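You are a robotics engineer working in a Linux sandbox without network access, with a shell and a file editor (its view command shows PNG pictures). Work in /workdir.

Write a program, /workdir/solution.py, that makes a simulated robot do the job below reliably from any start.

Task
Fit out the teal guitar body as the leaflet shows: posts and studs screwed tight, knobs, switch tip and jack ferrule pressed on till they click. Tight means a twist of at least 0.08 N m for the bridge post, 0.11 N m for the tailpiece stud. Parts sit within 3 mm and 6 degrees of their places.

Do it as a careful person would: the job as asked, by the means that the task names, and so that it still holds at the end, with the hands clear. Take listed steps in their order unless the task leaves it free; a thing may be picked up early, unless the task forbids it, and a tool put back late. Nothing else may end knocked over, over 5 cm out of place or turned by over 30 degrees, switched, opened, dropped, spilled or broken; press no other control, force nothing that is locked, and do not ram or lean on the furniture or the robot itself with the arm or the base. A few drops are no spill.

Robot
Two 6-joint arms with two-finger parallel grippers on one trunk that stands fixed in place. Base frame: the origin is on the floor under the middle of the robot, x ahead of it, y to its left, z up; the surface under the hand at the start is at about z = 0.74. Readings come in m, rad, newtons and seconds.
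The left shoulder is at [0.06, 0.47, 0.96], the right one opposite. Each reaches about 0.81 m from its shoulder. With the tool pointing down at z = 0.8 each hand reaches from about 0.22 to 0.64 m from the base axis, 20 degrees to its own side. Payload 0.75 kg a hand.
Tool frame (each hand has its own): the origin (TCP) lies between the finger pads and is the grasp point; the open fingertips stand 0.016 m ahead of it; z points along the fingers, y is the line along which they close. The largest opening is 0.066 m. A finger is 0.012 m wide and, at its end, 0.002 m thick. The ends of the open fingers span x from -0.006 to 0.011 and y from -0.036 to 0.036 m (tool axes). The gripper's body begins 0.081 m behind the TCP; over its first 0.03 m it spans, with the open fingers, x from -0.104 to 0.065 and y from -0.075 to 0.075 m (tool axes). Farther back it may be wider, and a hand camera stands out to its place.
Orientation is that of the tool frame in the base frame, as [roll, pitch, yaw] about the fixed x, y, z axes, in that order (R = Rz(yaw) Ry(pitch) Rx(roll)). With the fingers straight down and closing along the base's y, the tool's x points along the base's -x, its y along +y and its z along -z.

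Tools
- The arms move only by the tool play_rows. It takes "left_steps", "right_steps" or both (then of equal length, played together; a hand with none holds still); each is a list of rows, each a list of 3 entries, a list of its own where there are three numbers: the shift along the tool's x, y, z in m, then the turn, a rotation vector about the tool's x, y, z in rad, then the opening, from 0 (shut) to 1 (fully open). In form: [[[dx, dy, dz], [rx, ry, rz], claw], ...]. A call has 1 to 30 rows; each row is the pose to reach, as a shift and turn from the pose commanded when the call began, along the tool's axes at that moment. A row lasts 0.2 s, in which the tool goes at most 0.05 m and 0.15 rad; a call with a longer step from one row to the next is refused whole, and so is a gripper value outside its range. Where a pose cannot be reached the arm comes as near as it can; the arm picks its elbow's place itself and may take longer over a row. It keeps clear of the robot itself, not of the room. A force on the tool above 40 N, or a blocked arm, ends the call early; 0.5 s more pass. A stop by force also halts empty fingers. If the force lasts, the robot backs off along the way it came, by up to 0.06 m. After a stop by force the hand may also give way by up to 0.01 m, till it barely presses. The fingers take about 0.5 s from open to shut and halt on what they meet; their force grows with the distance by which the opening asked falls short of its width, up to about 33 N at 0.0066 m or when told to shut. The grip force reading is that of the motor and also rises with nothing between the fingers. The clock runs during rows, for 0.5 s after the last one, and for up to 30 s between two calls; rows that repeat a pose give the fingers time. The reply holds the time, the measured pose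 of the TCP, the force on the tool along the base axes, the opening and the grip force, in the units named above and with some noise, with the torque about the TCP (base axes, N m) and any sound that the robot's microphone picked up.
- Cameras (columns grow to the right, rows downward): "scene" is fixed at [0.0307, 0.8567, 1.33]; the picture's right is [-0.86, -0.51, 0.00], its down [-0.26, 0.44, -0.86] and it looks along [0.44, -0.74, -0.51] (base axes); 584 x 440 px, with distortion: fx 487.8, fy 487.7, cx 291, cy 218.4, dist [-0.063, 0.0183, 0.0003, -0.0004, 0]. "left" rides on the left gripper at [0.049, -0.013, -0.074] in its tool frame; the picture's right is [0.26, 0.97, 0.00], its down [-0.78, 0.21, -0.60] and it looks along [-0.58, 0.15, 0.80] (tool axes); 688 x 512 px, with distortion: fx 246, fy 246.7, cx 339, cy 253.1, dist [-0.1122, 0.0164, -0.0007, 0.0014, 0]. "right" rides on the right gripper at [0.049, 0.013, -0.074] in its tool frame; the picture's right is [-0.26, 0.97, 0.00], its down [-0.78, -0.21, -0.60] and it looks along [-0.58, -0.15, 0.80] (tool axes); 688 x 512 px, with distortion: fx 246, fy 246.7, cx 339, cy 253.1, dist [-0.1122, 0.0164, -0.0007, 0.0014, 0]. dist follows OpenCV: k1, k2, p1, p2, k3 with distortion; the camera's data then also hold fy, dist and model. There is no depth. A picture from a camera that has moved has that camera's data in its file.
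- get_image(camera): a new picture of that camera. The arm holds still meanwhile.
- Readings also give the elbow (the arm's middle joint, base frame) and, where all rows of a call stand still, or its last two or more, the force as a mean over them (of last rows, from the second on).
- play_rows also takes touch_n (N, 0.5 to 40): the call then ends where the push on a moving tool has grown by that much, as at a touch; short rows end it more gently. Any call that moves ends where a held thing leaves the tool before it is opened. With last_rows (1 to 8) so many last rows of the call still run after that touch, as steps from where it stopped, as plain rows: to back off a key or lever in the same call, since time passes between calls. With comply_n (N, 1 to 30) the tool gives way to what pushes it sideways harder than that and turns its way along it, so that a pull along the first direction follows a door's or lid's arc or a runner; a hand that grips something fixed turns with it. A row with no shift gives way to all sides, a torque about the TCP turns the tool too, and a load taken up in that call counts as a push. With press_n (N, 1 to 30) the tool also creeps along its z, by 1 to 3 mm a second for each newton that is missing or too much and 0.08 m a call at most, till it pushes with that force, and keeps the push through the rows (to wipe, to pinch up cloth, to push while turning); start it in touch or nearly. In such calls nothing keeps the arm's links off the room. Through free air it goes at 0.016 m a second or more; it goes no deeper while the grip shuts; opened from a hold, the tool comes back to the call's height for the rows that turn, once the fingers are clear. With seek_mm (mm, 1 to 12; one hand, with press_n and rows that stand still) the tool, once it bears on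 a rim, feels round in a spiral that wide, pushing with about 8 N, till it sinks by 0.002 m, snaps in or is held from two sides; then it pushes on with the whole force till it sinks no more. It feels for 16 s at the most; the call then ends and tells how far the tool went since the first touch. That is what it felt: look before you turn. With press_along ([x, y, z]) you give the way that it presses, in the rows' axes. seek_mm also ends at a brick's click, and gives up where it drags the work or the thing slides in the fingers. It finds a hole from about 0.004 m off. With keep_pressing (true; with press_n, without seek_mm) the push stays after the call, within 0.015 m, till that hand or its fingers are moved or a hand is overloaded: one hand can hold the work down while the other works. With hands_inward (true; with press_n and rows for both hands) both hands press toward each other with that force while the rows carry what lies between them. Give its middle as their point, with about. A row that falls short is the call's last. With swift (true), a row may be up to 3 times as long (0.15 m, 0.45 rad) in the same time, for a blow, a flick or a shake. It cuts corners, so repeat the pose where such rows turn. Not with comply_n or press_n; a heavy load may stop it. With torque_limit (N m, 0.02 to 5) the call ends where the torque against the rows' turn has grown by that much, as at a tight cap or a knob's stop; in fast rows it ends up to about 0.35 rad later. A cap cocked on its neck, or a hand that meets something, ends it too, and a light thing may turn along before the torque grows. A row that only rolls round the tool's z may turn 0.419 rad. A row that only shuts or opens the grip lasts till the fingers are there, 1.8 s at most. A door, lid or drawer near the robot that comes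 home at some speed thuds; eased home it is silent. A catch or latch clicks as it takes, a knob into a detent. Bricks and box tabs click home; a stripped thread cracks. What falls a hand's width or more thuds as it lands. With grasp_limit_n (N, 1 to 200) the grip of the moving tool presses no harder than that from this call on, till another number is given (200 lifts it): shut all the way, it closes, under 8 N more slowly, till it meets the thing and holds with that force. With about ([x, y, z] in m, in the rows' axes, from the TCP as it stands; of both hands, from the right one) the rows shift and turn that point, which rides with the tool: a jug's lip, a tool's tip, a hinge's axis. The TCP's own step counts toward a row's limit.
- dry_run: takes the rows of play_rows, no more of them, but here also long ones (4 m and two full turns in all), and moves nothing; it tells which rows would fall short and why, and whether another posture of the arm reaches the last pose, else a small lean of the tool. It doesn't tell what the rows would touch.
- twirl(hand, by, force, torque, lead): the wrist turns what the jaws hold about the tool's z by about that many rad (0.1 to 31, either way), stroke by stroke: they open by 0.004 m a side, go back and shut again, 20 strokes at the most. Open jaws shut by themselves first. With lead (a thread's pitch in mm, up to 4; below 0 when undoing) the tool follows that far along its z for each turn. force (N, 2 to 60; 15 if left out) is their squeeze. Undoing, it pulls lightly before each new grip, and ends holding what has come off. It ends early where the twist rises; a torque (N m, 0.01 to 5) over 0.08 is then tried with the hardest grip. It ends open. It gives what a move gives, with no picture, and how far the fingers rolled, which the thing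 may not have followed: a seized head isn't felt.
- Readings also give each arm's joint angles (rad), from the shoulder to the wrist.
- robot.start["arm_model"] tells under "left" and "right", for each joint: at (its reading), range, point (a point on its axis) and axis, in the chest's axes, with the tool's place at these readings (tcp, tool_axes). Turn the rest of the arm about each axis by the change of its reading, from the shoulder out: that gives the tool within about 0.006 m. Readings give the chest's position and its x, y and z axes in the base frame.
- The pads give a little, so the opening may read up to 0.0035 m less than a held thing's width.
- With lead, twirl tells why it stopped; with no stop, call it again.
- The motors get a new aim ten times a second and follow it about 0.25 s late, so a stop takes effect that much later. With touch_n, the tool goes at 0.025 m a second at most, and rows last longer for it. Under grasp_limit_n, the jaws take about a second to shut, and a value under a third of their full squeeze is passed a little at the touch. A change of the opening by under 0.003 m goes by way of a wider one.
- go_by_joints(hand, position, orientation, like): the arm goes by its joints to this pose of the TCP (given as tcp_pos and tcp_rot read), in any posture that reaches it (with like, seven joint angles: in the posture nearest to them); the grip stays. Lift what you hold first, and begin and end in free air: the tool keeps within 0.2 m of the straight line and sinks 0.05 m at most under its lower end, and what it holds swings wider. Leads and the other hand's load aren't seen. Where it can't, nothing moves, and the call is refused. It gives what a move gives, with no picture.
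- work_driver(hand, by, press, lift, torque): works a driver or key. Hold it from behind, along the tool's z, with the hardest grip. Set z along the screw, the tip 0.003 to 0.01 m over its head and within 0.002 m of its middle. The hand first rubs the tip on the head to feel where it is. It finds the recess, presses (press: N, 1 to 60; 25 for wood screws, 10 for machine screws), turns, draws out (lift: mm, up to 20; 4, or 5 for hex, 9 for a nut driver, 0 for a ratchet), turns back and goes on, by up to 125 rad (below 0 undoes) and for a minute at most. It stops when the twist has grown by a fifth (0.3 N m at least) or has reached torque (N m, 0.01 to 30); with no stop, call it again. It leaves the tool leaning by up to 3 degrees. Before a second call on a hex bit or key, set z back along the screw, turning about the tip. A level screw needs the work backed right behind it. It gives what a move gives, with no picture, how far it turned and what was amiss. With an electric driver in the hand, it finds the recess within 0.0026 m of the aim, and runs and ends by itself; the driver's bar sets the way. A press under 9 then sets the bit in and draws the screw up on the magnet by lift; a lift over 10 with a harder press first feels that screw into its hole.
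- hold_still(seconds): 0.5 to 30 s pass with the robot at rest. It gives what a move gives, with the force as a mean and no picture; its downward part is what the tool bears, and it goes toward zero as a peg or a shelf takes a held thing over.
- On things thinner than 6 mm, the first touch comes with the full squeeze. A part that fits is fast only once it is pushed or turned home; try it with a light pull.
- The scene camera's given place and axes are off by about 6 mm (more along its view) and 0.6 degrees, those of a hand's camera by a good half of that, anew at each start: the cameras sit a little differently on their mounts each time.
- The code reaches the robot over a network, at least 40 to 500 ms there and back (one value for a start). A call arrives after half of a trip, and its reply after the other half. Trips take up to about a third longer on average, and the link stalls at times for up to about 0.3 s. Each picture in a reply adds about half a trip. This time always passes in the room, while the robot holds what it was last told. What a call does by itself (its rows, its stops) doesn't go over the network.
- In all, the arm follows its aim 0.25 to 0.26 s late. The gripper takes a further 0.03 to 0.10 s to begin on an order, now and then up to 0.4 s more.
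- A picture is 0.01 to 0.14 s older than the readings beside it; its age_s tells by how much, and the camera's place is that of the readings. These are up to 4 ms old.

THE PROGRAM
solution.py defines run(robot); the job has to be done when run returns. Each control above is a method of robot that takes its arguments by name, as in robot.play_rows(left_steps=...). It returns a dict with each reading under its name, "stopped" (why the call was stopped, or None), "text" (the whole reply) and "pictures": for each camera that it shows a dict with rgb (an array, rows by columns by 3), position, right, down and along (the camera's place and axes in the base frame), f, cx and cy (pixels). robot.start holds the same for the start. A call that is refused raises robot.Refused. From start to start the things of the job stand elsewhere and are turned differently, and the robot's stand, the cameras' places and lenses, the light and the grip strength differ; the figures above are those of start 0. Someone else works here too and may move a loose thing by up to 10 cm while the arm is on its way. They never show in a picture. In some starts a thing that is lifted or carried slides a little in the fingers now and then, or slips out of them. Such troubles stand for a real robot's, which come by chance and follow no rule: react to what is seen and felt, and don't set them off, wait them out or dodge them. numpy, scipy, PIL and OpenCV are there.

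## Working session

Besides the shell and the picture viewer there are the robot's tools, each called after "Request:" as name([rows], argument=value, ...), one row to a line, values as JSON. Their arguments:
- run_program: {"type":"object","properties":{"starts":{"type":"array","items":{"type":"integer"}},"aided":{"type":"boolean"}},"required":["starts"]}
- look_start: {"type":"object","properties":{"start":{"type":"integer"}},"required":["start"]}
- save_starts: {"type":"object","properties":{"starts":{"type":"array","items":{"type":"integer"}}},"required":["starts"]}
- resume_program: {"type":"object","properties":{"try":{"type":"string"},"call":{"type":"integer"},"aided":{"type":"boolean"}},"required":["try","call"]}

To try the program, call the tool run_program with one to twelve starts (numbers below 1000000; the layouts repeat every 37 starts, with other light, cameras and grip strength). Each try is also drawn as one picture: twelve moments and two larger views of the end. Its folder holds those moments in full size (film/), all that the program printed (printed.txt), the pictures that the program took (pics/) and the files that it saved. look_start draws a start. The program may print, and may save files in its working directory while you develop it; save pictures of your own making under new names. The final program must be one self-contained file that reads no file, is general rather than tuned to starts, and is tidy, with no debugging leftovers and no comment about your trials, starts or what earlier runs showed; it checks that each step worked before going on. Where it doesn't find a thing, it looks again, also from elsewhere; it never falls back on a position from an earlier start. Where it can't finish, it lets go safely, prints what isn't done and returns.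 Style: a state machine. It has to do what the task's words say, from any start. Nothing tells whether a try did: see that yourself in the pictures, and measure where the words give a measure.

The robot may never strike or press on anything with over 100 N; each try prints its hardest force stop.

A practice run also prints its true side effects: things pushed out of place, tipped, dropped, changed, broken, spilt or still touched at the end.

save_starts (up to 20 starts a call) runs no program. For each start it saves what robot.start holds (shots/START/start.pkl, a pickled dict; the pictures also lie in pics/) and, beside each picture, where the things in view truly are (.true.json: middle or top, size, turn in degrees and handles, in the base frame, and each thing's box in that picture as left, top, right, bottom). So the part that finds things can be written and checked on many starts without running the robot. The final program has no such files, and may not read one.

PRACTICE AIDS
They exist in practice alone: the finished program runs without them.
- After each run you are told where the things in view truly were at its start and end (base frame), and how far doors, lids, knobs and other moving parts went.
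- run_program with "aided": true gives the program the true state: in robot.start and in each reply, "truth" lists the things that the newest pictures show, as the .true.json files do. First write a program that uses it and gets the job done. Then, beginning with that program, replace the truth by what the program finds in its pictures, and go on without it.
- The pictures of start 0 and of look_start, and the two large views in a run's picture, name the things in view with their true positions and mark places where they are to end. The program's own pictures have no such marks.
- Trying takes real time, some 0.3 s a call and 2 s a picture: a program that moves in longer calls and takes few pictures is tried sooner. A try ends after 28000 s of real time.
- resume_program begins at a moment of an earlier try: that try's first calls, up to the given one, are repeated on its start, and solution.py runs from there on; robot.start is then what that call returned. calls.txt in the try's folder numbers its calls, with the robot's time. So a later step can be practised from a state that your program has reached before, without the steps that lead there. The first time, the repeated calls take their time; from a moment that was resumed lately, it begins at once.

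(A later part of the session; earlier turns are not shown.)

```bash
cd /workdir/dev; cat -n src/h_job.py | sed -n 1,330p
```

```text
     1	# ---------------------------------------------------------------- a part in the hand
     2	
     3	class Load:
     4	    """A part and the hand that holds it, or is about to, on the way down to a target.
     5	
     6	    The target is a pose of the part in the body's frame, the hold its pose in the tool's frame.
     7	    Heights are those of the part's base over the target, in mm.
     8	    """
     9	
    10	    def __init__(self, bench, arm, part, hold):
    11	        self.bench, self.arm, self.part, self.hold = bench, arm, part, hold
    12	        self.target, self.way = np.eye(4), UP
    13	        self.offset, self.anchor, self.gap = np.zeros(6), np.zeros(3), 0.0
    14	
    15	    def lost(self):
    16	        self.part.pose = self.arm.pose @ self.hold
    17	        return self.arm.gap < max(1.5 * MM, min(self.gap - 6 * MM, 0.6 * self.gap))
    18	
    19	    def goal(self, height):
    20	        return shifted(self.bench.body @ self.target @ inverse(self.hold), self.way * height * MM)
    21	
    22	    def error(self):
    23	        """The twist from the target to the part's base, with the level shift taken from the way down."""
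    24	        twist = -self.arm.miss(self.goal(0), self.hold[:3, 3])
    25	        twist[:2] -= self.way[:2] * twist[2]
    26	        return twist
    27	
    28	    def height(self):
    29	        return self.error()[2] / MM
    30	
    31	    def off_centre(self):
    32	        """How far the part's ends lie beside their places, in mm."""
    33	        error, kind = self.error(), self.part.kind
    34	        return (norm(error[:2]) + abs(error[5]) * kind.radius * 0.8 * bool(kind.period)) / MM
    35	
    36	    def overhang(self):
    37	        """How many mm the fingertips reach below the part's base."""
    38	        return -apply(inverse(self.hold), hand_points(self.arm.gap))[:, 2].min() / MM
    39	
    40	    def sway(self, tool):
    41	        """The lean that leaves the wrist over its anchor. The big joints stick, so the wrist does the fine work."""
    42	        shift = self.anchor - self.arm.linkage.wrist(tool)
    43	        return np.cross(UP, shift - self.way * shift[2]) / 0.22
    44	
    45	    def head_for(self, target):
    46	        self.target, self.offset = target, np.zeros(6)
    47	        self.anchor = self.arm.linkage.wrist(self.goal(0))
    48	
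    49	    def hover(self, height, relief, points, margin):
    50	        self.head_for(self.target)
    51	        return self.arm.travel(self.goal(height), relief, points, margin)
    52	
    53	    def command(self, height, push=0.0, aside=0.0):
    54	        base = apply(self.goal(height), self.hold[:3, 3])
    55	        twist = self.offset + aside
    56	        twist[3:5] = self.sway(twisted(self.goal(height), twist, base))[:2]
    57	        return self.arm.aim(twisted(self.goal(height), twist, base), push)
    58	
    59	    def sink(self, height, push=0.0):
    60	        return self.arm.slide(self.command(height, push), step=4 * MM)
    61	
    62	    def line_up(self, *heights):
    63	        for height in heights:
    64	            self.sink(height)
    65	            self.offset -= (self.error() - np.eye(6)[2] * height * MM) * (0.7, 0.7, 0.5, 0, 0, 0.7)
    66	            self.offset = np.clip(self.offset, -0.008, 0.008)
    67	
    68	    def settle(self, height, level, low, high):
    69	        """Comes to rest within so many mm beside, below and above a height, or as near as it can."""
    70	        for slack in np.arange(1, 2, 0.1):
    71	            if self.height() < height - low * slack:
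    72	                self.arm.rise(9 * MM, 6 * MM)
    73	            self.line_up(*(height + above for above in (9, 4) if self.height() > height + above + 2))
    74	            self.line_up(height + (high - low) / 2 + 0.3)
    75	            bearing = self.arm.reading("contact_force")[2]
    76	            highest = high * slack + 1.5 * (bearing > 7)
    77	            if self.off_centre() < level * slack and -low * slack < self.height() - height < highest:
    78	                return True
    79	            if bearing > 16:
    80	                self.offset[2] = 0
    81	                self.sink(self.height() + 0.5)
    82	                break
    83	        return False
    84	
    85	    def stir(self, top, bottom, radius, push):
    86	        """Bears down while the aim goes round a small circle, beginning on the shoulder's side."""
    87	        x, y, _ = -self.arm.linkage.wrist(self.arm.pose)
    88	        kind, count = self.part.kind, max(6, int(4 * radius))
    89	        circle = np.zeros((count + 1, 6))
    90	        circle[:-1, :3] = around(radius * MM, count) @ rot_z(np.arctan2(y, x) - 2).T
    91	        circle[:-1, 5] = bool(kind.period) * 0.3 * radius * MM / kind.radius * np.sin(np.arange(count) * np.pi / 2)
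    92	        heights = np.maximum(top + (bottom - top) * np.arange(1, count + 2) / 5, bottom)
    93	        self.arm.slide(*(self.command(height, push, aside) for height, aside in zip(heights, circle)))
    94	
    95	    def feel_in(self, top, bottom):
    96	        """Feels for the seat in growing circles; tells whether the part has sunk to the bottom height."""
    97	        for n, radius in enumerate((1.1, 1.9, 2.7, 3.5)):
    98	            self.stir(bottom if n else top, bottom - 0.5, radius, min(1 + n, 3))
    99	            if self.height() < bottom:
   100	                return True
   101	            self.offset -= 0.4 * self.error() * (1, 1, 0, 0, 0, 1)
   102	        return False
   103	
   104	    def work_down(self, bottom, slack):
   105	        """Lets a part that has found its seat slide down; tells whether it has come near the bottom."""
   106	        stalls = 0
   107	        while not self.arm.clicked and self.height() > bottom + (slack if stalls else 0.5) and stalls < 3:
   108	            before = self.height()
   109	            self.stir(before, max(before - 5, bottom - 0.3), 1.1 + 0.9 * stalls, 2.5 + stalls)
   110	            stalls += self.height() > before - 0.7
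   111	            self.offset -= 0.4 * self.error() * (1, 1, 0, 0, 0, 1)
   112	        return self.arm.clicked or self.height() < bottom + slack and self.off_centre() < 3
   113	
   114	    def inspect(self):
   115	        """Looks how the part lies in the fingers; tells whether it was seen there."""
   116	        arm, kind = self.arm, self.part.kind
   117	        self.part.pose = arm.pose @ self.hold
   118	        shot = self.bench.look(arm)
   119	        tool, pinch = arm.pose, apply(arm.pose, PAD_END)
   120	        firm = looseness((1.5, 0.3, 0.15), (0.2, 0.2, 1.5), tool[:3, :3])
   121	        fit = fit_shape([shot], kind.shape, tool @ self.hold, firm, pivot=pinch)
   122	        slipped = search_shape([shot], kind.shape, fit.pose, looseness((2.5, 0.5, 2.5), (0.7, 7, 2), tool[:3, :3]),
   123	                               0.85 * kind.support, 40, pinch)
   124	        change = twist_between(fit.pose, slipped.pose)
   125	        if slipped.support > fit.support + 0.05 and (norm(change[:3]) > 3 * MM or norm(change[3:]) > 0.04):
   126	            fit = slipped
   127	        if fit.support > 0.55 * kind.support:
   128	            self.hold, self.part.pose = inverse(tool) @ fit.pose, fit.pose
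   129	        return fit.support > 0.55 * kind.support
   130	
   131	    def let_go(self, bearing=0.0):
   132	        arm, kind = self.arm, self.part.kind
   133	        self.part.pose = tidied(kind, arm.pose @ self.hold)
   134	        arm.slide(arm.aim(arm.pose, sinking=bearing))
   135	        arm.grip(max(arm.gap, 0 if kind.period else 2 * kind.radius - MM) + SPARE)
   136	        arm.rise(30 * MM, 8 * MM, way_out(arm.pose))
   137	
   138	
   139	class Screw(Load):
   140	    """A screw that stands in its bushing, and the hand that turns it by rolling its wrist."""
   141	
   142	    BRISK, STEADY, SLOW = 0.41, 0.1, 0.025      # rad in a row
   143	
   144	    def __init__(self, bench, part):
   145	        self.thread, self.home, seat = part.step.thread, part.step.home, bench.body @ part.step.seat()
   146	        self.level, self.opening = (part.pose - bench.body)[2, 3] / MM, self.thread.grip.width * MM + 8 * MM
   147	        self.angle_left = 2 * np.pi * (self.level - self.home) / self.thread.pitch
   148	        self.stalls = self.balks = 0    # how often in a row it has stopped a hard stroke, and a light one at once
   149	        pinch = apply(seat, np.array(self.thread.grip.point) * MM)
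   150	        arm, tool = bench.reach(pinch)
   151	        tool = tool @ frame(-FINGERTIP * UP)
   152	        rolls = np.arange(-2.7, 2.71, 0.05)
   153	        tools = np.array([tool @ spun(roll) for roll in rolls - arm.joints(tool)[5]])
   154	        points, relief = hand_points(self.opening), bench.relief(but=part)
   155	        dips = pinch[2] - (tools[:, 2, :3] @ points.T + tools[:, 2, 3:]).min(1)
   156	        fine = (abs(tools[:, 2, 1]) < 0.125) & (relief.cost(points, tools) < Route.HOPELESS)
   157	        runs = np.flatnonzero(np.diff(np.r_[0, fine, 0])).reshape(-1, 2)
   158	        first, last = max(runs, key=np.ptp, default=(40, 68))
   159	        super().__init__(bench, arm, part, inverse(tools[first]) @ seat)
   160	        self.target, self.on_axis = part.step.seat(0), self.hold
   161	        self.span, self.dip = rolls[last - 1] - rolls[first], dips[first:last].max() / MM
   162	
   163	    def centre(self):
   164	        """Puts the open fingers round the screw, with the arm's weight off them."""
   165	        room = min(self.level - self.home, 4) / 2
   166	        height = self.level - room
   167	        for slack in (1, 1.3, 1.6, 2):
   168	            if self.off_centre() < 1.5 * slack and -slack - room < self.height() - height < 1.6 * slack + room:
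   169	                return
   170	            self.settle(height, 1.0, 0.6 + room, 1.4 + room)
   171	            self.sink(height, -3)
   172	
   173	    def stroke(self, angle, pace, squeeze, torque):
   174	        """Turns the screw by an angle, or till it resists with the torque; tells whether it did.
   175	
   176	        Only a plain roll can be brisk, but its axis runs near the edge of the pads, which would walk off
   177	        a tight screw. A slow stroke therefore turns about the line from the wrist to the middle of the pads.
   178	        """
   179	        arm, brisk = self.arm, pace == self.BRISK
   180	        slant = 0 if brisk else FINGER_OFFSET / (arm.linkage.HAND + FINGERTIP)
   181	        self.hold, axis = twisted(self.on_axis, np.eye(6)[4] * slant, -arm.linkage.HAND * UP), rot_y(slant) @ UP
   182	        self.centre()
   183	        start = arm.joints()[5]
   184	        stop = arm.roll(min(angle, self.span), axis, 0, pace, grasp_limit_n=squeeze, torque_limit=torque)
   185	        resisted, turned, self.gap = "torque" in stop, arm.joints()[5] - start, arm.gap
   186	        if not self.gripped():
   187	            return False
   188	        self.angle_left -= turned
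   189	        self.level = self.home + max(0, self.angle_left) / (2 * np.pi) * self.thread.pitch
   190	        self.part.pose = self.bench.body @ self.part.step.seat(self.level)
   191	        if self.height() - self.dip < self.home - 1.5:
   192	            arm.grip(self.opening, grasp_limit_n=200)
   193	            arm.rise(6 * MM, 6 * MM)
   194	        arm.roll(-turned, axis, self.opening, max(pace, 0.145), grasp_limit_n=200)
   195	        if pace == self.SLOW:
   196	            self.stalls += resisted
   197	        elif resisted and turned < 0.55 and self.angle_left < 1.5 or self.overdue():
   198	            self.balks += 1
   199	        else:
   200	            self.stalls = self.balks = 0
   201	        return resisted
   202	
   203	    def gripped(self):
   204	        return abs(self.gap / MM - self.thread.grip.width) < 5
   205	
   206	    def near_home(self):
   207	        return self.angle_left < 4.5
   208	
   209	    def overdue(self):
   210	        """Whether the fingers have turned so far beyond the thread's end that they can only be slipping."""
   211	        return self.angle_left < -9
   212	
   213	    def tight(self):
   214	        """A hard stroke between two that balk has slipped, and a hard grip slips only at more than the due twist."""
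   215	        return 3 * self.stalls + 2 * self.balks > 5
   216	
   217	
   218	# ---------------------------------------------------------------- the job
   219	
   220	class State(Enum):
   221	    SURVEY = auto()
   222	    NEXT_STEP = auto()
   223	    SEARCH = auto()
   224	    SCRUTINISE = auto()
   225	    PLAN = auto()
   226	    APPROACH = auto()
   227	    TAKE = auto()
   228	    CARRY = auto()
   229	    SET_DOWN = auto()
   230	    INSERT = auto()
   231	    PRESS = auto()
   232	    PUSH_HOME = auto()
   233	    REACH_SCREW = auto()
   234	    RUN_DOWN = auto()
   235	    TIGHTEN = auto()
   236	    VERIFY = auto()
   237	    WITHDRAW = auto()
   238	    END = auto()
   239	
   240	
   241	class Job:
   242	    """The state machine. Each state is the method of its name, which returns the next state."""
   243	
   244	    MOST_GRASPS, MOST_INSERTIONS, MOST_FASTENINGS = 16, 4, 9
   245	    AREAS = np.array(list(product((0.32, 0.46, 0.6), (-0.47, -0.24, 0, 0.26, 0.52))))
   246	
   247	    def __init__(self, robot):
   248	        self.robot, self.bench = robot, Bench(robot)
   249	        self.arm = self.bench.arms[1]
   250	        self.step = self.part = self.route = self.grasp = self.load = None
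   251	        self.areas, self.suspects, self.fumbles = [], [], []
   252	        self.grasps, self.insertions, self.fastenings = Counter(), 0, 0
   253	
   254	    def run(self, state=State.SURVEY):
   255	        while state is not State.END:
   256	            try:
   257	                state = getattr(self, state.name.lower())()
   258	            except self.robot.Refused as refusal:
   259	                print(f"The robot refused a move: {refusal}")
   260	                state = State.END if state is State.WITHDRAW else State.WITHDRAW
   261	        for step in self.steps_left():
   262	            print(f"Not done: the {step.kind.name}.")
   263	
   264	    def steps_left(self):
   265	        return [step for step in LEAFLET if not any(part.step is step and part.fast for part in self.bench.parts)]
   266	
   267	    def park(self, arm):
   268	        if arm.pose[2, 3] < FACE + 70 * MM:
   269	            arm.rise(FACE + 90 * MM - arm.pose[2, 3], 40 * MM)
   270	        arm.swing(arm.over((0.32, 0.38 * arm.side, 0.94)))
   271	
   272	    def use(self, arm):
   273	        if self.arm is not arm:
   274	            self.park(self.arm)
   275	        self.arm = arm
   276	
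   277	    def view(self, point, yaw=None, lean=0.0, **options):
   278	        self.arm.swing(self.arm.over(point, yaw, lean))
   279	        self.arm.call("hold_still", seconds=0.5)
   280	        return self.bench.look(self.arm, **options)
   281	
   282	    def view_of(self, spot, height, yaw=None):
   283	        """A shot from over a spot and clear of everything, with the hand leaning as far as the reach demands."""
   284	        arm, point = self.arm, spot + height * UP
   285	        lean = np.clip((norm((point - arm.linkage.shoulder)[:2]) - 0.56) / arm.linkage.HAND, 0, 0.7)
   286	        overlap = self.bench.relief().overlap(hand_points(arm.opening), arm.over(point, yaw, lean)[None])[0]
   287	        point = point + UP * max(0, overlap + 15 * MM)
   288	        arm.rise(max(0, min(point[2], FACE + 90 * MM) - arm.pose[2, 3]), 30 * MM)
   289	        return self.view(point, yaw, lean)
   290	
   291	    def calibrate(self, arm):
   292	        """Finds the hand's camera and the arm's errors; returns the shots of the body."""
   293	        side = arm.side
   294	        for x, y in ((0.5, 0.4), (0.42, 0.25), (0.56, 0.5)):
   295	            arm.swing(arm.over((x, y * side, 0.92)))
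   296	            if arm.find_mount():
   297	                break
   298	        for x, y in ((0.36, 0.11), (0.4, 0.06), (0.36, 0.2)):
   299	            arm.swing(arm.over((x, 0.03 + y * side, 0.98)))
   300	            if self.bench.find_body(arm):
   301	                y = np.clip((self.bench.body[1, 3] - 0.05) * side + 0.08, 0.05, 0.3) * side
   302	                return [self.view(point, yaw * side, reaches=(9, 6, 4, 3, 2, 1.5))
   303	                        for point, yaw in (((0.44, y, 0.93), -1.5), ((0.42, y, 0.9), 0.6))]
   304	        return []
   305	
   306	    def survey(self):
   307	        """Each arm in turn finds the body, and then the parts on its side."""
   308	        bench, overview = self.bench, []
   309	        for arm in bench.arms:
   310	            self.use(arm)
   311	            body_shots = self.calibrate(arm)
   312	            if not body_shots:
   313	                print("The guitar body was not found.")
   314	                return State.WITHDRAW
   315	            shots = [self.view((x, 0.36 * arm.side, 0.94), lean=lean)
   316	                     for x, lean in ((0.32, 0), (0.44, 0), (0.56, 0), (0.65, 0.35))]
   317	            overview += body_shots + shots[2:]
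   318	            shots = [shot.without([apply(bench.body, BODY.rim * MM)], 1) for shot in shots + body_shots]
   319	            patch = Patch((0.22, min(0, 0.66 * arm.side)), (0.82, max(0.05, 0.72 * arm.side)))
   320	            for kinds in bench.SIDES[arm.name]:
   321	                bench.gather(shots, patch, kinds)
   322	                if GUARD in kinds and not bench.missing(GUARD):
   323	                    bench.fixtures += TRAY.solids(bench.parts[-1].pose)
   324	        bench.add_leaflet(overview)
   325	        return State.NEXT_STEP
   326	
   327	    def next_step(self):
   328	        """Takes the steps in their order. Both screws of a pair are put in before either is turned."""
   329	        steps = self.steps_left()
   330	        if not steps:
```

```bash
cd /workdir/dev; cat -n src/h_job.py | sed -n 327,640p
```

```text
   327	    def next_step(self):
   328	        """Takes the steps in their order. Both screws of a pair are put in before either is turned."""
   329	        steps = self.steps_left()
   330	        if not steps:
   331	            return State.WITHDRAW
   332	        seated = {part.step: part for part in self.bench.parts}
   333	        self.step = min((step for step in steps if step.kind is steps[0].kind), key=lambda step: step in seated)
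   334	        self.part, self.fastenings = seated.get(self.step), 0
   335	        if not self.part:
   336	            return State.PLAN
   337	        return State.REACH_SCREW if self.step.thread else self.miss_part()
   338	
   339	    def search_from(self, spot):
   340	        self.areas = [spot, *sorted(self.AREAS, key=lambda area: norm(area - spot))]
   341	        return State.SEARCH
   342	
   343	    def miss_part(self):
   344	        """Forgets a part that is not, or may not be, as it was."""
   345	        self.bench.parts.remove(self.part)
   346	        return self.search_from(self.part.middle[:2])
   347	
   348	    def note_mishap(self):
   349	        """The tailpiece lies loose till its studs are in, so it has to be checked again after a mishap with one."""
   350	        for part in self.bench.parts:
   351	            if part.kind is TAILPIECE and self.step.kind is STUD:
   352	                part.fast = False
   353	
   354	    def get_over(self, spot):
   355	        """Opens and lifts the hand, and changes to the other one if the spot is on its side."""
   356	        self.arm.opening = FULL_GAP
   357	        self.arm.rise(max(0, FACE + 90 * MM - self.arm.pose[2, 3]), 30 * MM)
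   358	        if spot[1] * self.arm.side < -0.03:
   359	            self.use(self.bench.arms[int(spot[1] < 0)])
   360	            self.arm.grip(FULL_GAP)
   361	
   362	    def search(self):
   363	        """Looks for the step's part in the next area, and after the last one where it has been ruled out."""
   364	        if not self.areas and self.bench.decoys:
   365	            spot, self.bench.decoys = self.bench.decoys[-1].middle[:2], []
   366	            return self.search_from(spot)
   367	        if not self.areas:
   368	            print(f"No {self.step.kind.name} was found.")
   369	            return State.WITHDRAW
   370	        spot = self.areas.pop(0)
   371	        self.get_over(spot)
   372	        shots = [self.view_of((np.clip(spot[0], 0.3, 0.6) + dx, spot[1] + dy, TABLE), 0.18)
   373	                 for dx, dy in ((-0.01, -0.05), (-0.02, 0.05), (0.07, 0.05), (0.08, -0.05))]
   374	        self.suspects = self.bench.suspects(shots, Patch(spot - 0.18, spot + 0.18), self.step.kind)
   375	        return State.SCRUTINISE if self.suspects else State.SEARCH
   376	
   377	    def scrutinise(self):
   378	        """Looks at the likeliest suspect from close by and from three sides, to tell which way up it lies."""
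   379	        bench, kind = self.bench, self.step.kind
   380	        part = Part(kind, tidied(kind, self.suspects[0].pose), sure=True)
   381	        near = [norm(apply(fit.pose, kind.middle) - part.middle) < kind.radius + 10 * MM for fit in self.suspects]
   382	        guesses = [fit.pose for fit, close in zip(self.suspects, near) if close][:25]
   383	        guesses += [part.pose @ twisted(np.eye(4), np.eye(6)[4] * turn, kind.middle) for turn in HEADINGS[::2]]
   384	        self.suspects = [fit for fit, close in zip(self.suspects, near) if not close][:10]
   385	        bench.parts.append(part)
   386	        self.get_over(part.middle)
   387	        shots = [self.view_of(part.middle, height, yaw) for height, yaw in ((0.11, None), (0.06, -1.3), (0.06, 1.3))]
   388	        bench.parts.remove(part)
   389	        fits = bench.weigh(shots, kind, guesses, 3.6)
   390	        if not fits:
   391	            return State.SCRUTINISE if self.suspects else State.SEARCH
   392	        bench.parts.append(replace(part, pose=tidied(kind, fits[0].pose)))
   393	        return State.PLAN
   394	
   395	    def plan(self):
   396	        """Chooses a part for the step, the arm and the grasp."""
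   397	        if self.steps_left()[0].kind is not self.step.kind:
   398	            return State.NEXT_STEP
   399	        loose = [part for part in self.bench.parts if part.kind is self.step.kind and not part.step]
   400	        if not loose:
   401	            left = any(self.step.kind in kinds for kinds in Bench.SIDES["left"])
   402	            return self.search_from(np.array([0.46, 0.4 if left else -0.35]))
   403	        self.part = min(loose, key=lambda part: apart(part.pose, self.bench.body @ self.step.seat()))
   404	        if self.part.sure and self.step.standing(inverse(self.bench.body) @ self.part.pose) < self.step.leeway:
   405	            self.part.sure = False
   406	            return State.VERIFY
   407	        self.route = Route(self.bench, self.part, self.step)
   408	        arm, self.grasp, cost = self.route.first_grasp(self.fumbles)
   409	        self.grasps[self.step] += 1
   410	        if self.grasps[self.step] > self.MOST_GRASPS or cost == np.inf:
   411	            print(f"The {self.step.kind.name} could not be brought to its place.")
   412	            return State.WITHDRAW
   413	        self.load = Load(self.bench, arm, self.part, inverse(self.grasp.tool))
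   414	        self.use(arm)
   415	        return State.APPROACH
   416	
   417	    def approach(self):
   418	        """Brings the open hand over the part and looks whether it is still there."""
   419	        self.arm.opening = min(FULL_GAP, self.grasp.width + 24 * MM)
   420	        self.hover_over_part()
   421	        return State.TAKE if self.bench.confirm(self.bench.look(self.arm), self.part) else self.miss_part()
   422	
   423	    def hover_over_part(self):
   424	        load, part = self.load, self.part
   425	        load.target = inverse(self.bench.body) @ part.pose
   426	        load.way = way_out(load.goal(0))
   427	        clearance = part.top - apply(load.goal(0), hand_points(self.arm.opening))[:, 2].min()
   428	        load.hover(clearance / MM + 16, self.bench.relief(), hand_points(self.arm.opening), 22 * MM)
   429	
   430	    def take(self):
   431	        arm, load, part, width = self.arm, self.load, self.part, self.grasp.width
   432	        arm.opening = min(FULL_GAP, width + SPARE)
   433	        load.target = inverse(self.bench.body) @ part.pose
   434	        if norm(load.sway(load.goal(0))) > 0.012:
   435	            self.hover_over_part()
   436	        settled = load.settle(0, 1.0, 1.3, 1.1)
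   437	        planned, load.hold = load.hold, inverse(arm.pose) @ part.pose
   438	        arm.grip(0, grasp_limit_n=part.kind.squeeze)
   439	        load.gap, self.insertions = arm.gap, 0
   440	        if abs(arm.gap + MM - width) > (3 if self.grasp.seats else 8) * MM or arm.gap < 3 * MM:
   441	            self.fumbles.append(part.pose @ inverse(planned))
   442	            if part.sure and arm.gap < 3 * MM and self.grasps[self.step] > (3 if settled else 4):
   443	                self.bench.decoys.append(copy(part))
   444	            arm.grip(width + SPARE)
   445	            arm.rise(40 * MM, way=load.way)
   446	            return self.miss_part()
   447	        load.way, part.sure = UP, False
   448	        load.hold[1, 3] -= apply(load.hold @ inverse(planned), PAD_END)[1] + self.grasp.aside
   449	        if part.kind is TAILPIECE and any(other.kind is STUD and other.step for other in self.bench.parts):
   450	            load.head_for(min(self.step.seat(0) @ part.kind.turns, key=lambda seat: norm(seat - load.target)))
   451	            return State.INSERT     # it hangs on one stud, and is slid back rather than lifted
   452	        return State.CARRY
   453	
   454	    def carry(self):
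   455	        """Brings the part over its seat or a place to set it down, and looks at it there."""
   456	        arm, load, route, step = self.arm, self.load, self.route, self.step
   457	        for _ in range(3):
   458	            start = arm.pose
   459	            place, pose = route.destination(arm, load.hold, self.grasp.seats and self.insertions < self.MOST_INSERTIONS)
   460	            seating = place is route.seat
   461	            load.target = (step.seat(0) if seating else inverse(self.bench.body) @ place.pose) @ pose
   462	            points = apply(load.hold, step.kind.cloud)
   463	            clear = route.relief.depths(points, load.goal(0)[None])[0, 0] / MM + 7
   464	            points, margin = np.r_[points, hand_points(arm.gap)], 14 * MM + 0.3 * step.kind.radius
   465	            arrived = load.hover(max(clear, 9 + seating * step.entry), route.relief, points, margin)
   466	            back = (start - arm.pose)[:3, 3]
   467	            if load.lost():
   468	                self.note_mishap()
   469	                self.part.pose = shifted(self.part.pose, back * min(1, 0.08 / (norm(back) + MM)))
   470	                return self.miss_part()
   471	            if not arrived and norm(back[:2]) < 30 * MM:    # it is caught where it was taken
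   472	                arm.slide(arm.aim(shifted(arm.pose, back * UP)), step=5 * MM)
   473	                load.let_go()
   474	                return self.miss_part()
   475	            load.inspect()
   476	            if norm(load.sway(load.goal(0))) < 0.015 and load.off_centre() < 6:
   477	                break
   478	        return State.INSERT if seating else State.SET_DOWN
   479	
   480	    def set_down(self):
   481	        """Sets the part down for a new grip. One that can't be held upright is left to topple."""
   482	        load, part = self.load, self.part
   483	        load.line_up(5, 2)
   484	        for height in (-0.7, -1.7, -3):
   485	            load.sink(height)
   486	            if load.height() < 0.7:
   487	                break
   488	        height = load.height()
   489	        load.let_go()
   490	        part.pose = shifted(part.pose, -UP * height * MM)
   491	        return State.PLAN if tilt_of(part.pose) < 0.1 else self.miss_part()
   492	
   493	    def insert(self):
   494	        load, step = self.load, self.step
   495	        self.insertions, self.arm.clicked = self.insertions + 1, False
   496	        load.line_up(step.entry + 5, step.entry + 2)
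   497	        if step.fixing is Fixing.LAID:
   498	            for _ in range(8):
   499	                load.sink(-0.5, 0.5)
   500	                entered = load.off_centre() < 0.5 + 0.1 * self.insertions
   501	                if entered:
   502	                    break
   503	                load.offset -= 0.6 * load.error() * (1, 1, 0, 0, 0, 1)
   504	        else:
   505	            bottom = max(step.thread.start if step.thread else step.home, load.overhang())
   506	            slack = {Fixing.SCREWED: -0.28 * bottom, Fixing.GUIDED: 2.5, Fixing.PRESSED: 4.5}[step.fixing]
   507	            patience = 0.7 + 0.3 * self.insertions
   508	            entered = (load.feel_in(step.entry, max(step.entry - 2.2 / patience ** 2, bottom + 0.7))
   509	                       and load.work_down(bottom, slack * patience))
   510	        if not entered:
   511	            self.note_mishap()
   512	        if not entered and not load.lost():
   513	            self.arm.rise((step.entry + 12 - load.height()) * MM, 6 * MM)
   514	            return State.CARRY
   515	        return State.PRESS if step.fixing is Fixing.PRESSED and not load.lost() else self.leave_in_seat()
   516	
   517	    def leave_in_seat(self):
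   518	        step = self.step
   519	        self.load.let_go(bearing=0.5 * (step.fixing is Fixing.PRESSED))
   520	        self.part.pose = self.bench.body @ step.seat(step.thread and step.thread.start)
   521	        self.part.fast = step.fixing is Fixing.PRESSED and self.arm.clicked
   522	        return State.VERIFY
   523	
   524	    def press(self):
   525	        """Presses the part on as it is held, no harder than the fingers can bear. It may click before it is home."""
   526	        for push in (6, 9, 12):
   527	            if not self.arm.clicked or self.load.height() > self.step.home + push / 12:
   528	                self.load.sink(self.load.height() - 0.5, push)
   529	        return self.leave_in_seat()
   530	
   531	    def push_home(self):
   532	        """Presses on the part's top with the shut fingertips till it clicks."""
   533	        step, seat = self.step, self.bench.body @ self.step.seat()
   534	        arm, tool = self.bench.reach(apply(seat, step.kind.height * UP))
   535	        self.use(arm)
   536	        self.load = load = Load(self.bench, arm, self.part, frame(PAD_END) @ inverse(tool) @ seat)
   537	        load.target, arm.clicked = step.seat(0), self.part.fast
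   538	        arm.grip(0)
   539	        load.hover(step.home + 14, self.bench.relief(), hand_points(0), 10 * MM)
   540	        load.line_up(step.home + 8, step.home + 5)
   541	        for push in (2, 7, 12, 18, 24):
   542	            if not arm.clicked or push < 15:
   543	                load.sink(min(load.height(), step.home) - 0.5, push)
   544	        arm.rise(30 * MM)
   545	        self.part.fast = arm.clicked
   546	        return State.VERIFY
   547	
   548	    def reach_screw(self):
   549	        self.load = screw = Screw(self.bench, self.part)
   550	        self.use(screw.arm)
   551	        screw.arm.opening = screw.opening + 8 * MM      # a loose screw may lean in its bushing
   552	        screw.hover(screw.level + 24, self.bench.relief(), hand_points(screw.arm.opening), 16 * MM)
   553	        self.bench.look(screw.arm)
   554	        return State.RUN_DOWN
   555	
   556	    def run_down(self):
   557	        """One stroke with a light grip: long and brisk while the screw is surely far from home."""
   558	        screw = self.load
   559	        if screw.near_home() or self.fastenings > 1:
   560	            resisted = screw.stroke(1.7, Screw.STEADY, 21, 0.07)
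   561	        else:
   562	            resisted = screw.stroke(screw.angle_left - 3.2, Screw.BRISK, 13, 0.07)
   563	        if not screw.gripped():
   564	            return self.leave_screw()
   565	        return State.TIGHTEN if resisted or screw.overdue() else State.RUN_DOWN
   566	
   567	    def tighten(self):
   568	        """One slow stroke with a hard grip, which stalls where the screw resists with more than its due twist."""
   569	        screw, due = self.load, self.step.thread.torque
   570	        stalled = screw.stroke(0.6, Screw.SLOW, 300 * due, due + 0.045 - 0.008 * screw.balks)
   571	        self.part.fast = screw.gripped() and screw.tight()
   572	        if self.part.fast or not screw.gripped():
   573	            return self.leave_screw()
   574	        return State.TIGHTEN if stalled else State.RUN_DOWN
   575	
   576	    def leave_screw(self):
   577	        self.arm.grip(self.arm.gap + 4 * MM, grasp_limit_n=200)
   578	        self.arm.rise(30 * MM)
   579	        if self.part.fast:
   580	            self.part.pose = self.bench.body @ self.step.seat()
   581	        return State.VERIFY
   582	
   583	    def verify(self):
   584	        """Looks whether the part sits in its place, if need be from three sides."""
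   585	        arm, bench, part, step, kind = self.arm, self.bench, self.part, self.step, self.step.kind
   586	        arm.grip(kind.grips[0].width * MM + 26 * MM)
   587	        bench.calibration.loosen_body(1 * MM)
   588	        shots = [bench.look(arm)]
   589	        for turn in (-1.2, 1.2, None):
   590	            fit = bench.examine(shots, part)
   591	            standing = step.standing(inverse(bench.body) @ fit.pose)
   592	            if fit.support > (0.72 if turn else 0.55) * kind.support and standing < step.leeway:
   593	                return self.fasten(bench.gauge(shots, step) if step.thread else standing)
   594	            if turn:
   595	                shots.append(self.view_of(part.middle, 0.06, turn))
   596	        part.step, part.fast = None, False
   597	        self.note_mishap()
   598	        if fit.support < 0.95 * kind.support:
   599	            return self.miss_part()
   600	        part.pose = tidied(kind, fit.pose)
   601	        return State.PLAN
   602	
   603	    def fasten(self, standing):
   604	        """Goes on from a part that sits in its seat, so many mm over its home."""
   605	        part, step = self.part, self.step
   606	        newly, part.step, self.fastenings = part.step is None, step, self.fastenings + 1
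   607	        part.fast = part.fast or step.fixing in (Fixing.LAID, Fixing.GUIDED)
   608	        seen = self.bench.body @ step.seat(step.home + standing)
   609	        if step.thread and (seen - part.pose)[2, 3] > 2 * MM:
   610	            part.pose, part.fast = seen, False
   611	        proud = newly and step.fixing is Fixing.PRESSED and standing > 3
   612	        if part.fast and not proud or newly and step.thread:
   613	            return State.NEXT_STEP
   614	        if self.fastenings > self.MOST_FASTENINGS:
   615	            print(f"The {step.kind.name} is in its place but could not be made fast.")
   616	            return State.WITHDRAW
   617	        return State.REACH_SCREW if step.thread else State.PUSH_HOME
   618	
   619	    def withdraw(self):
   620	        """Lowers what the hand may still hold till it rests, lets go and gets clear."""
   621	        arm = self.arm
   622	        if arm.opening < MM and arm.gap > 3 * MM:
   623	            arm.slide(shifted(arm.command, UP * (TABLE - arm.pose[2, 3])), step=5 * MM, touch_n=5)
   624	            arm.grip(arm.gap + SPARE)
   625	        self.park(arm)
   626	        return State.END
   627	
   628	
   629	def run(robot):
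   630	    Job(robot).run()
```

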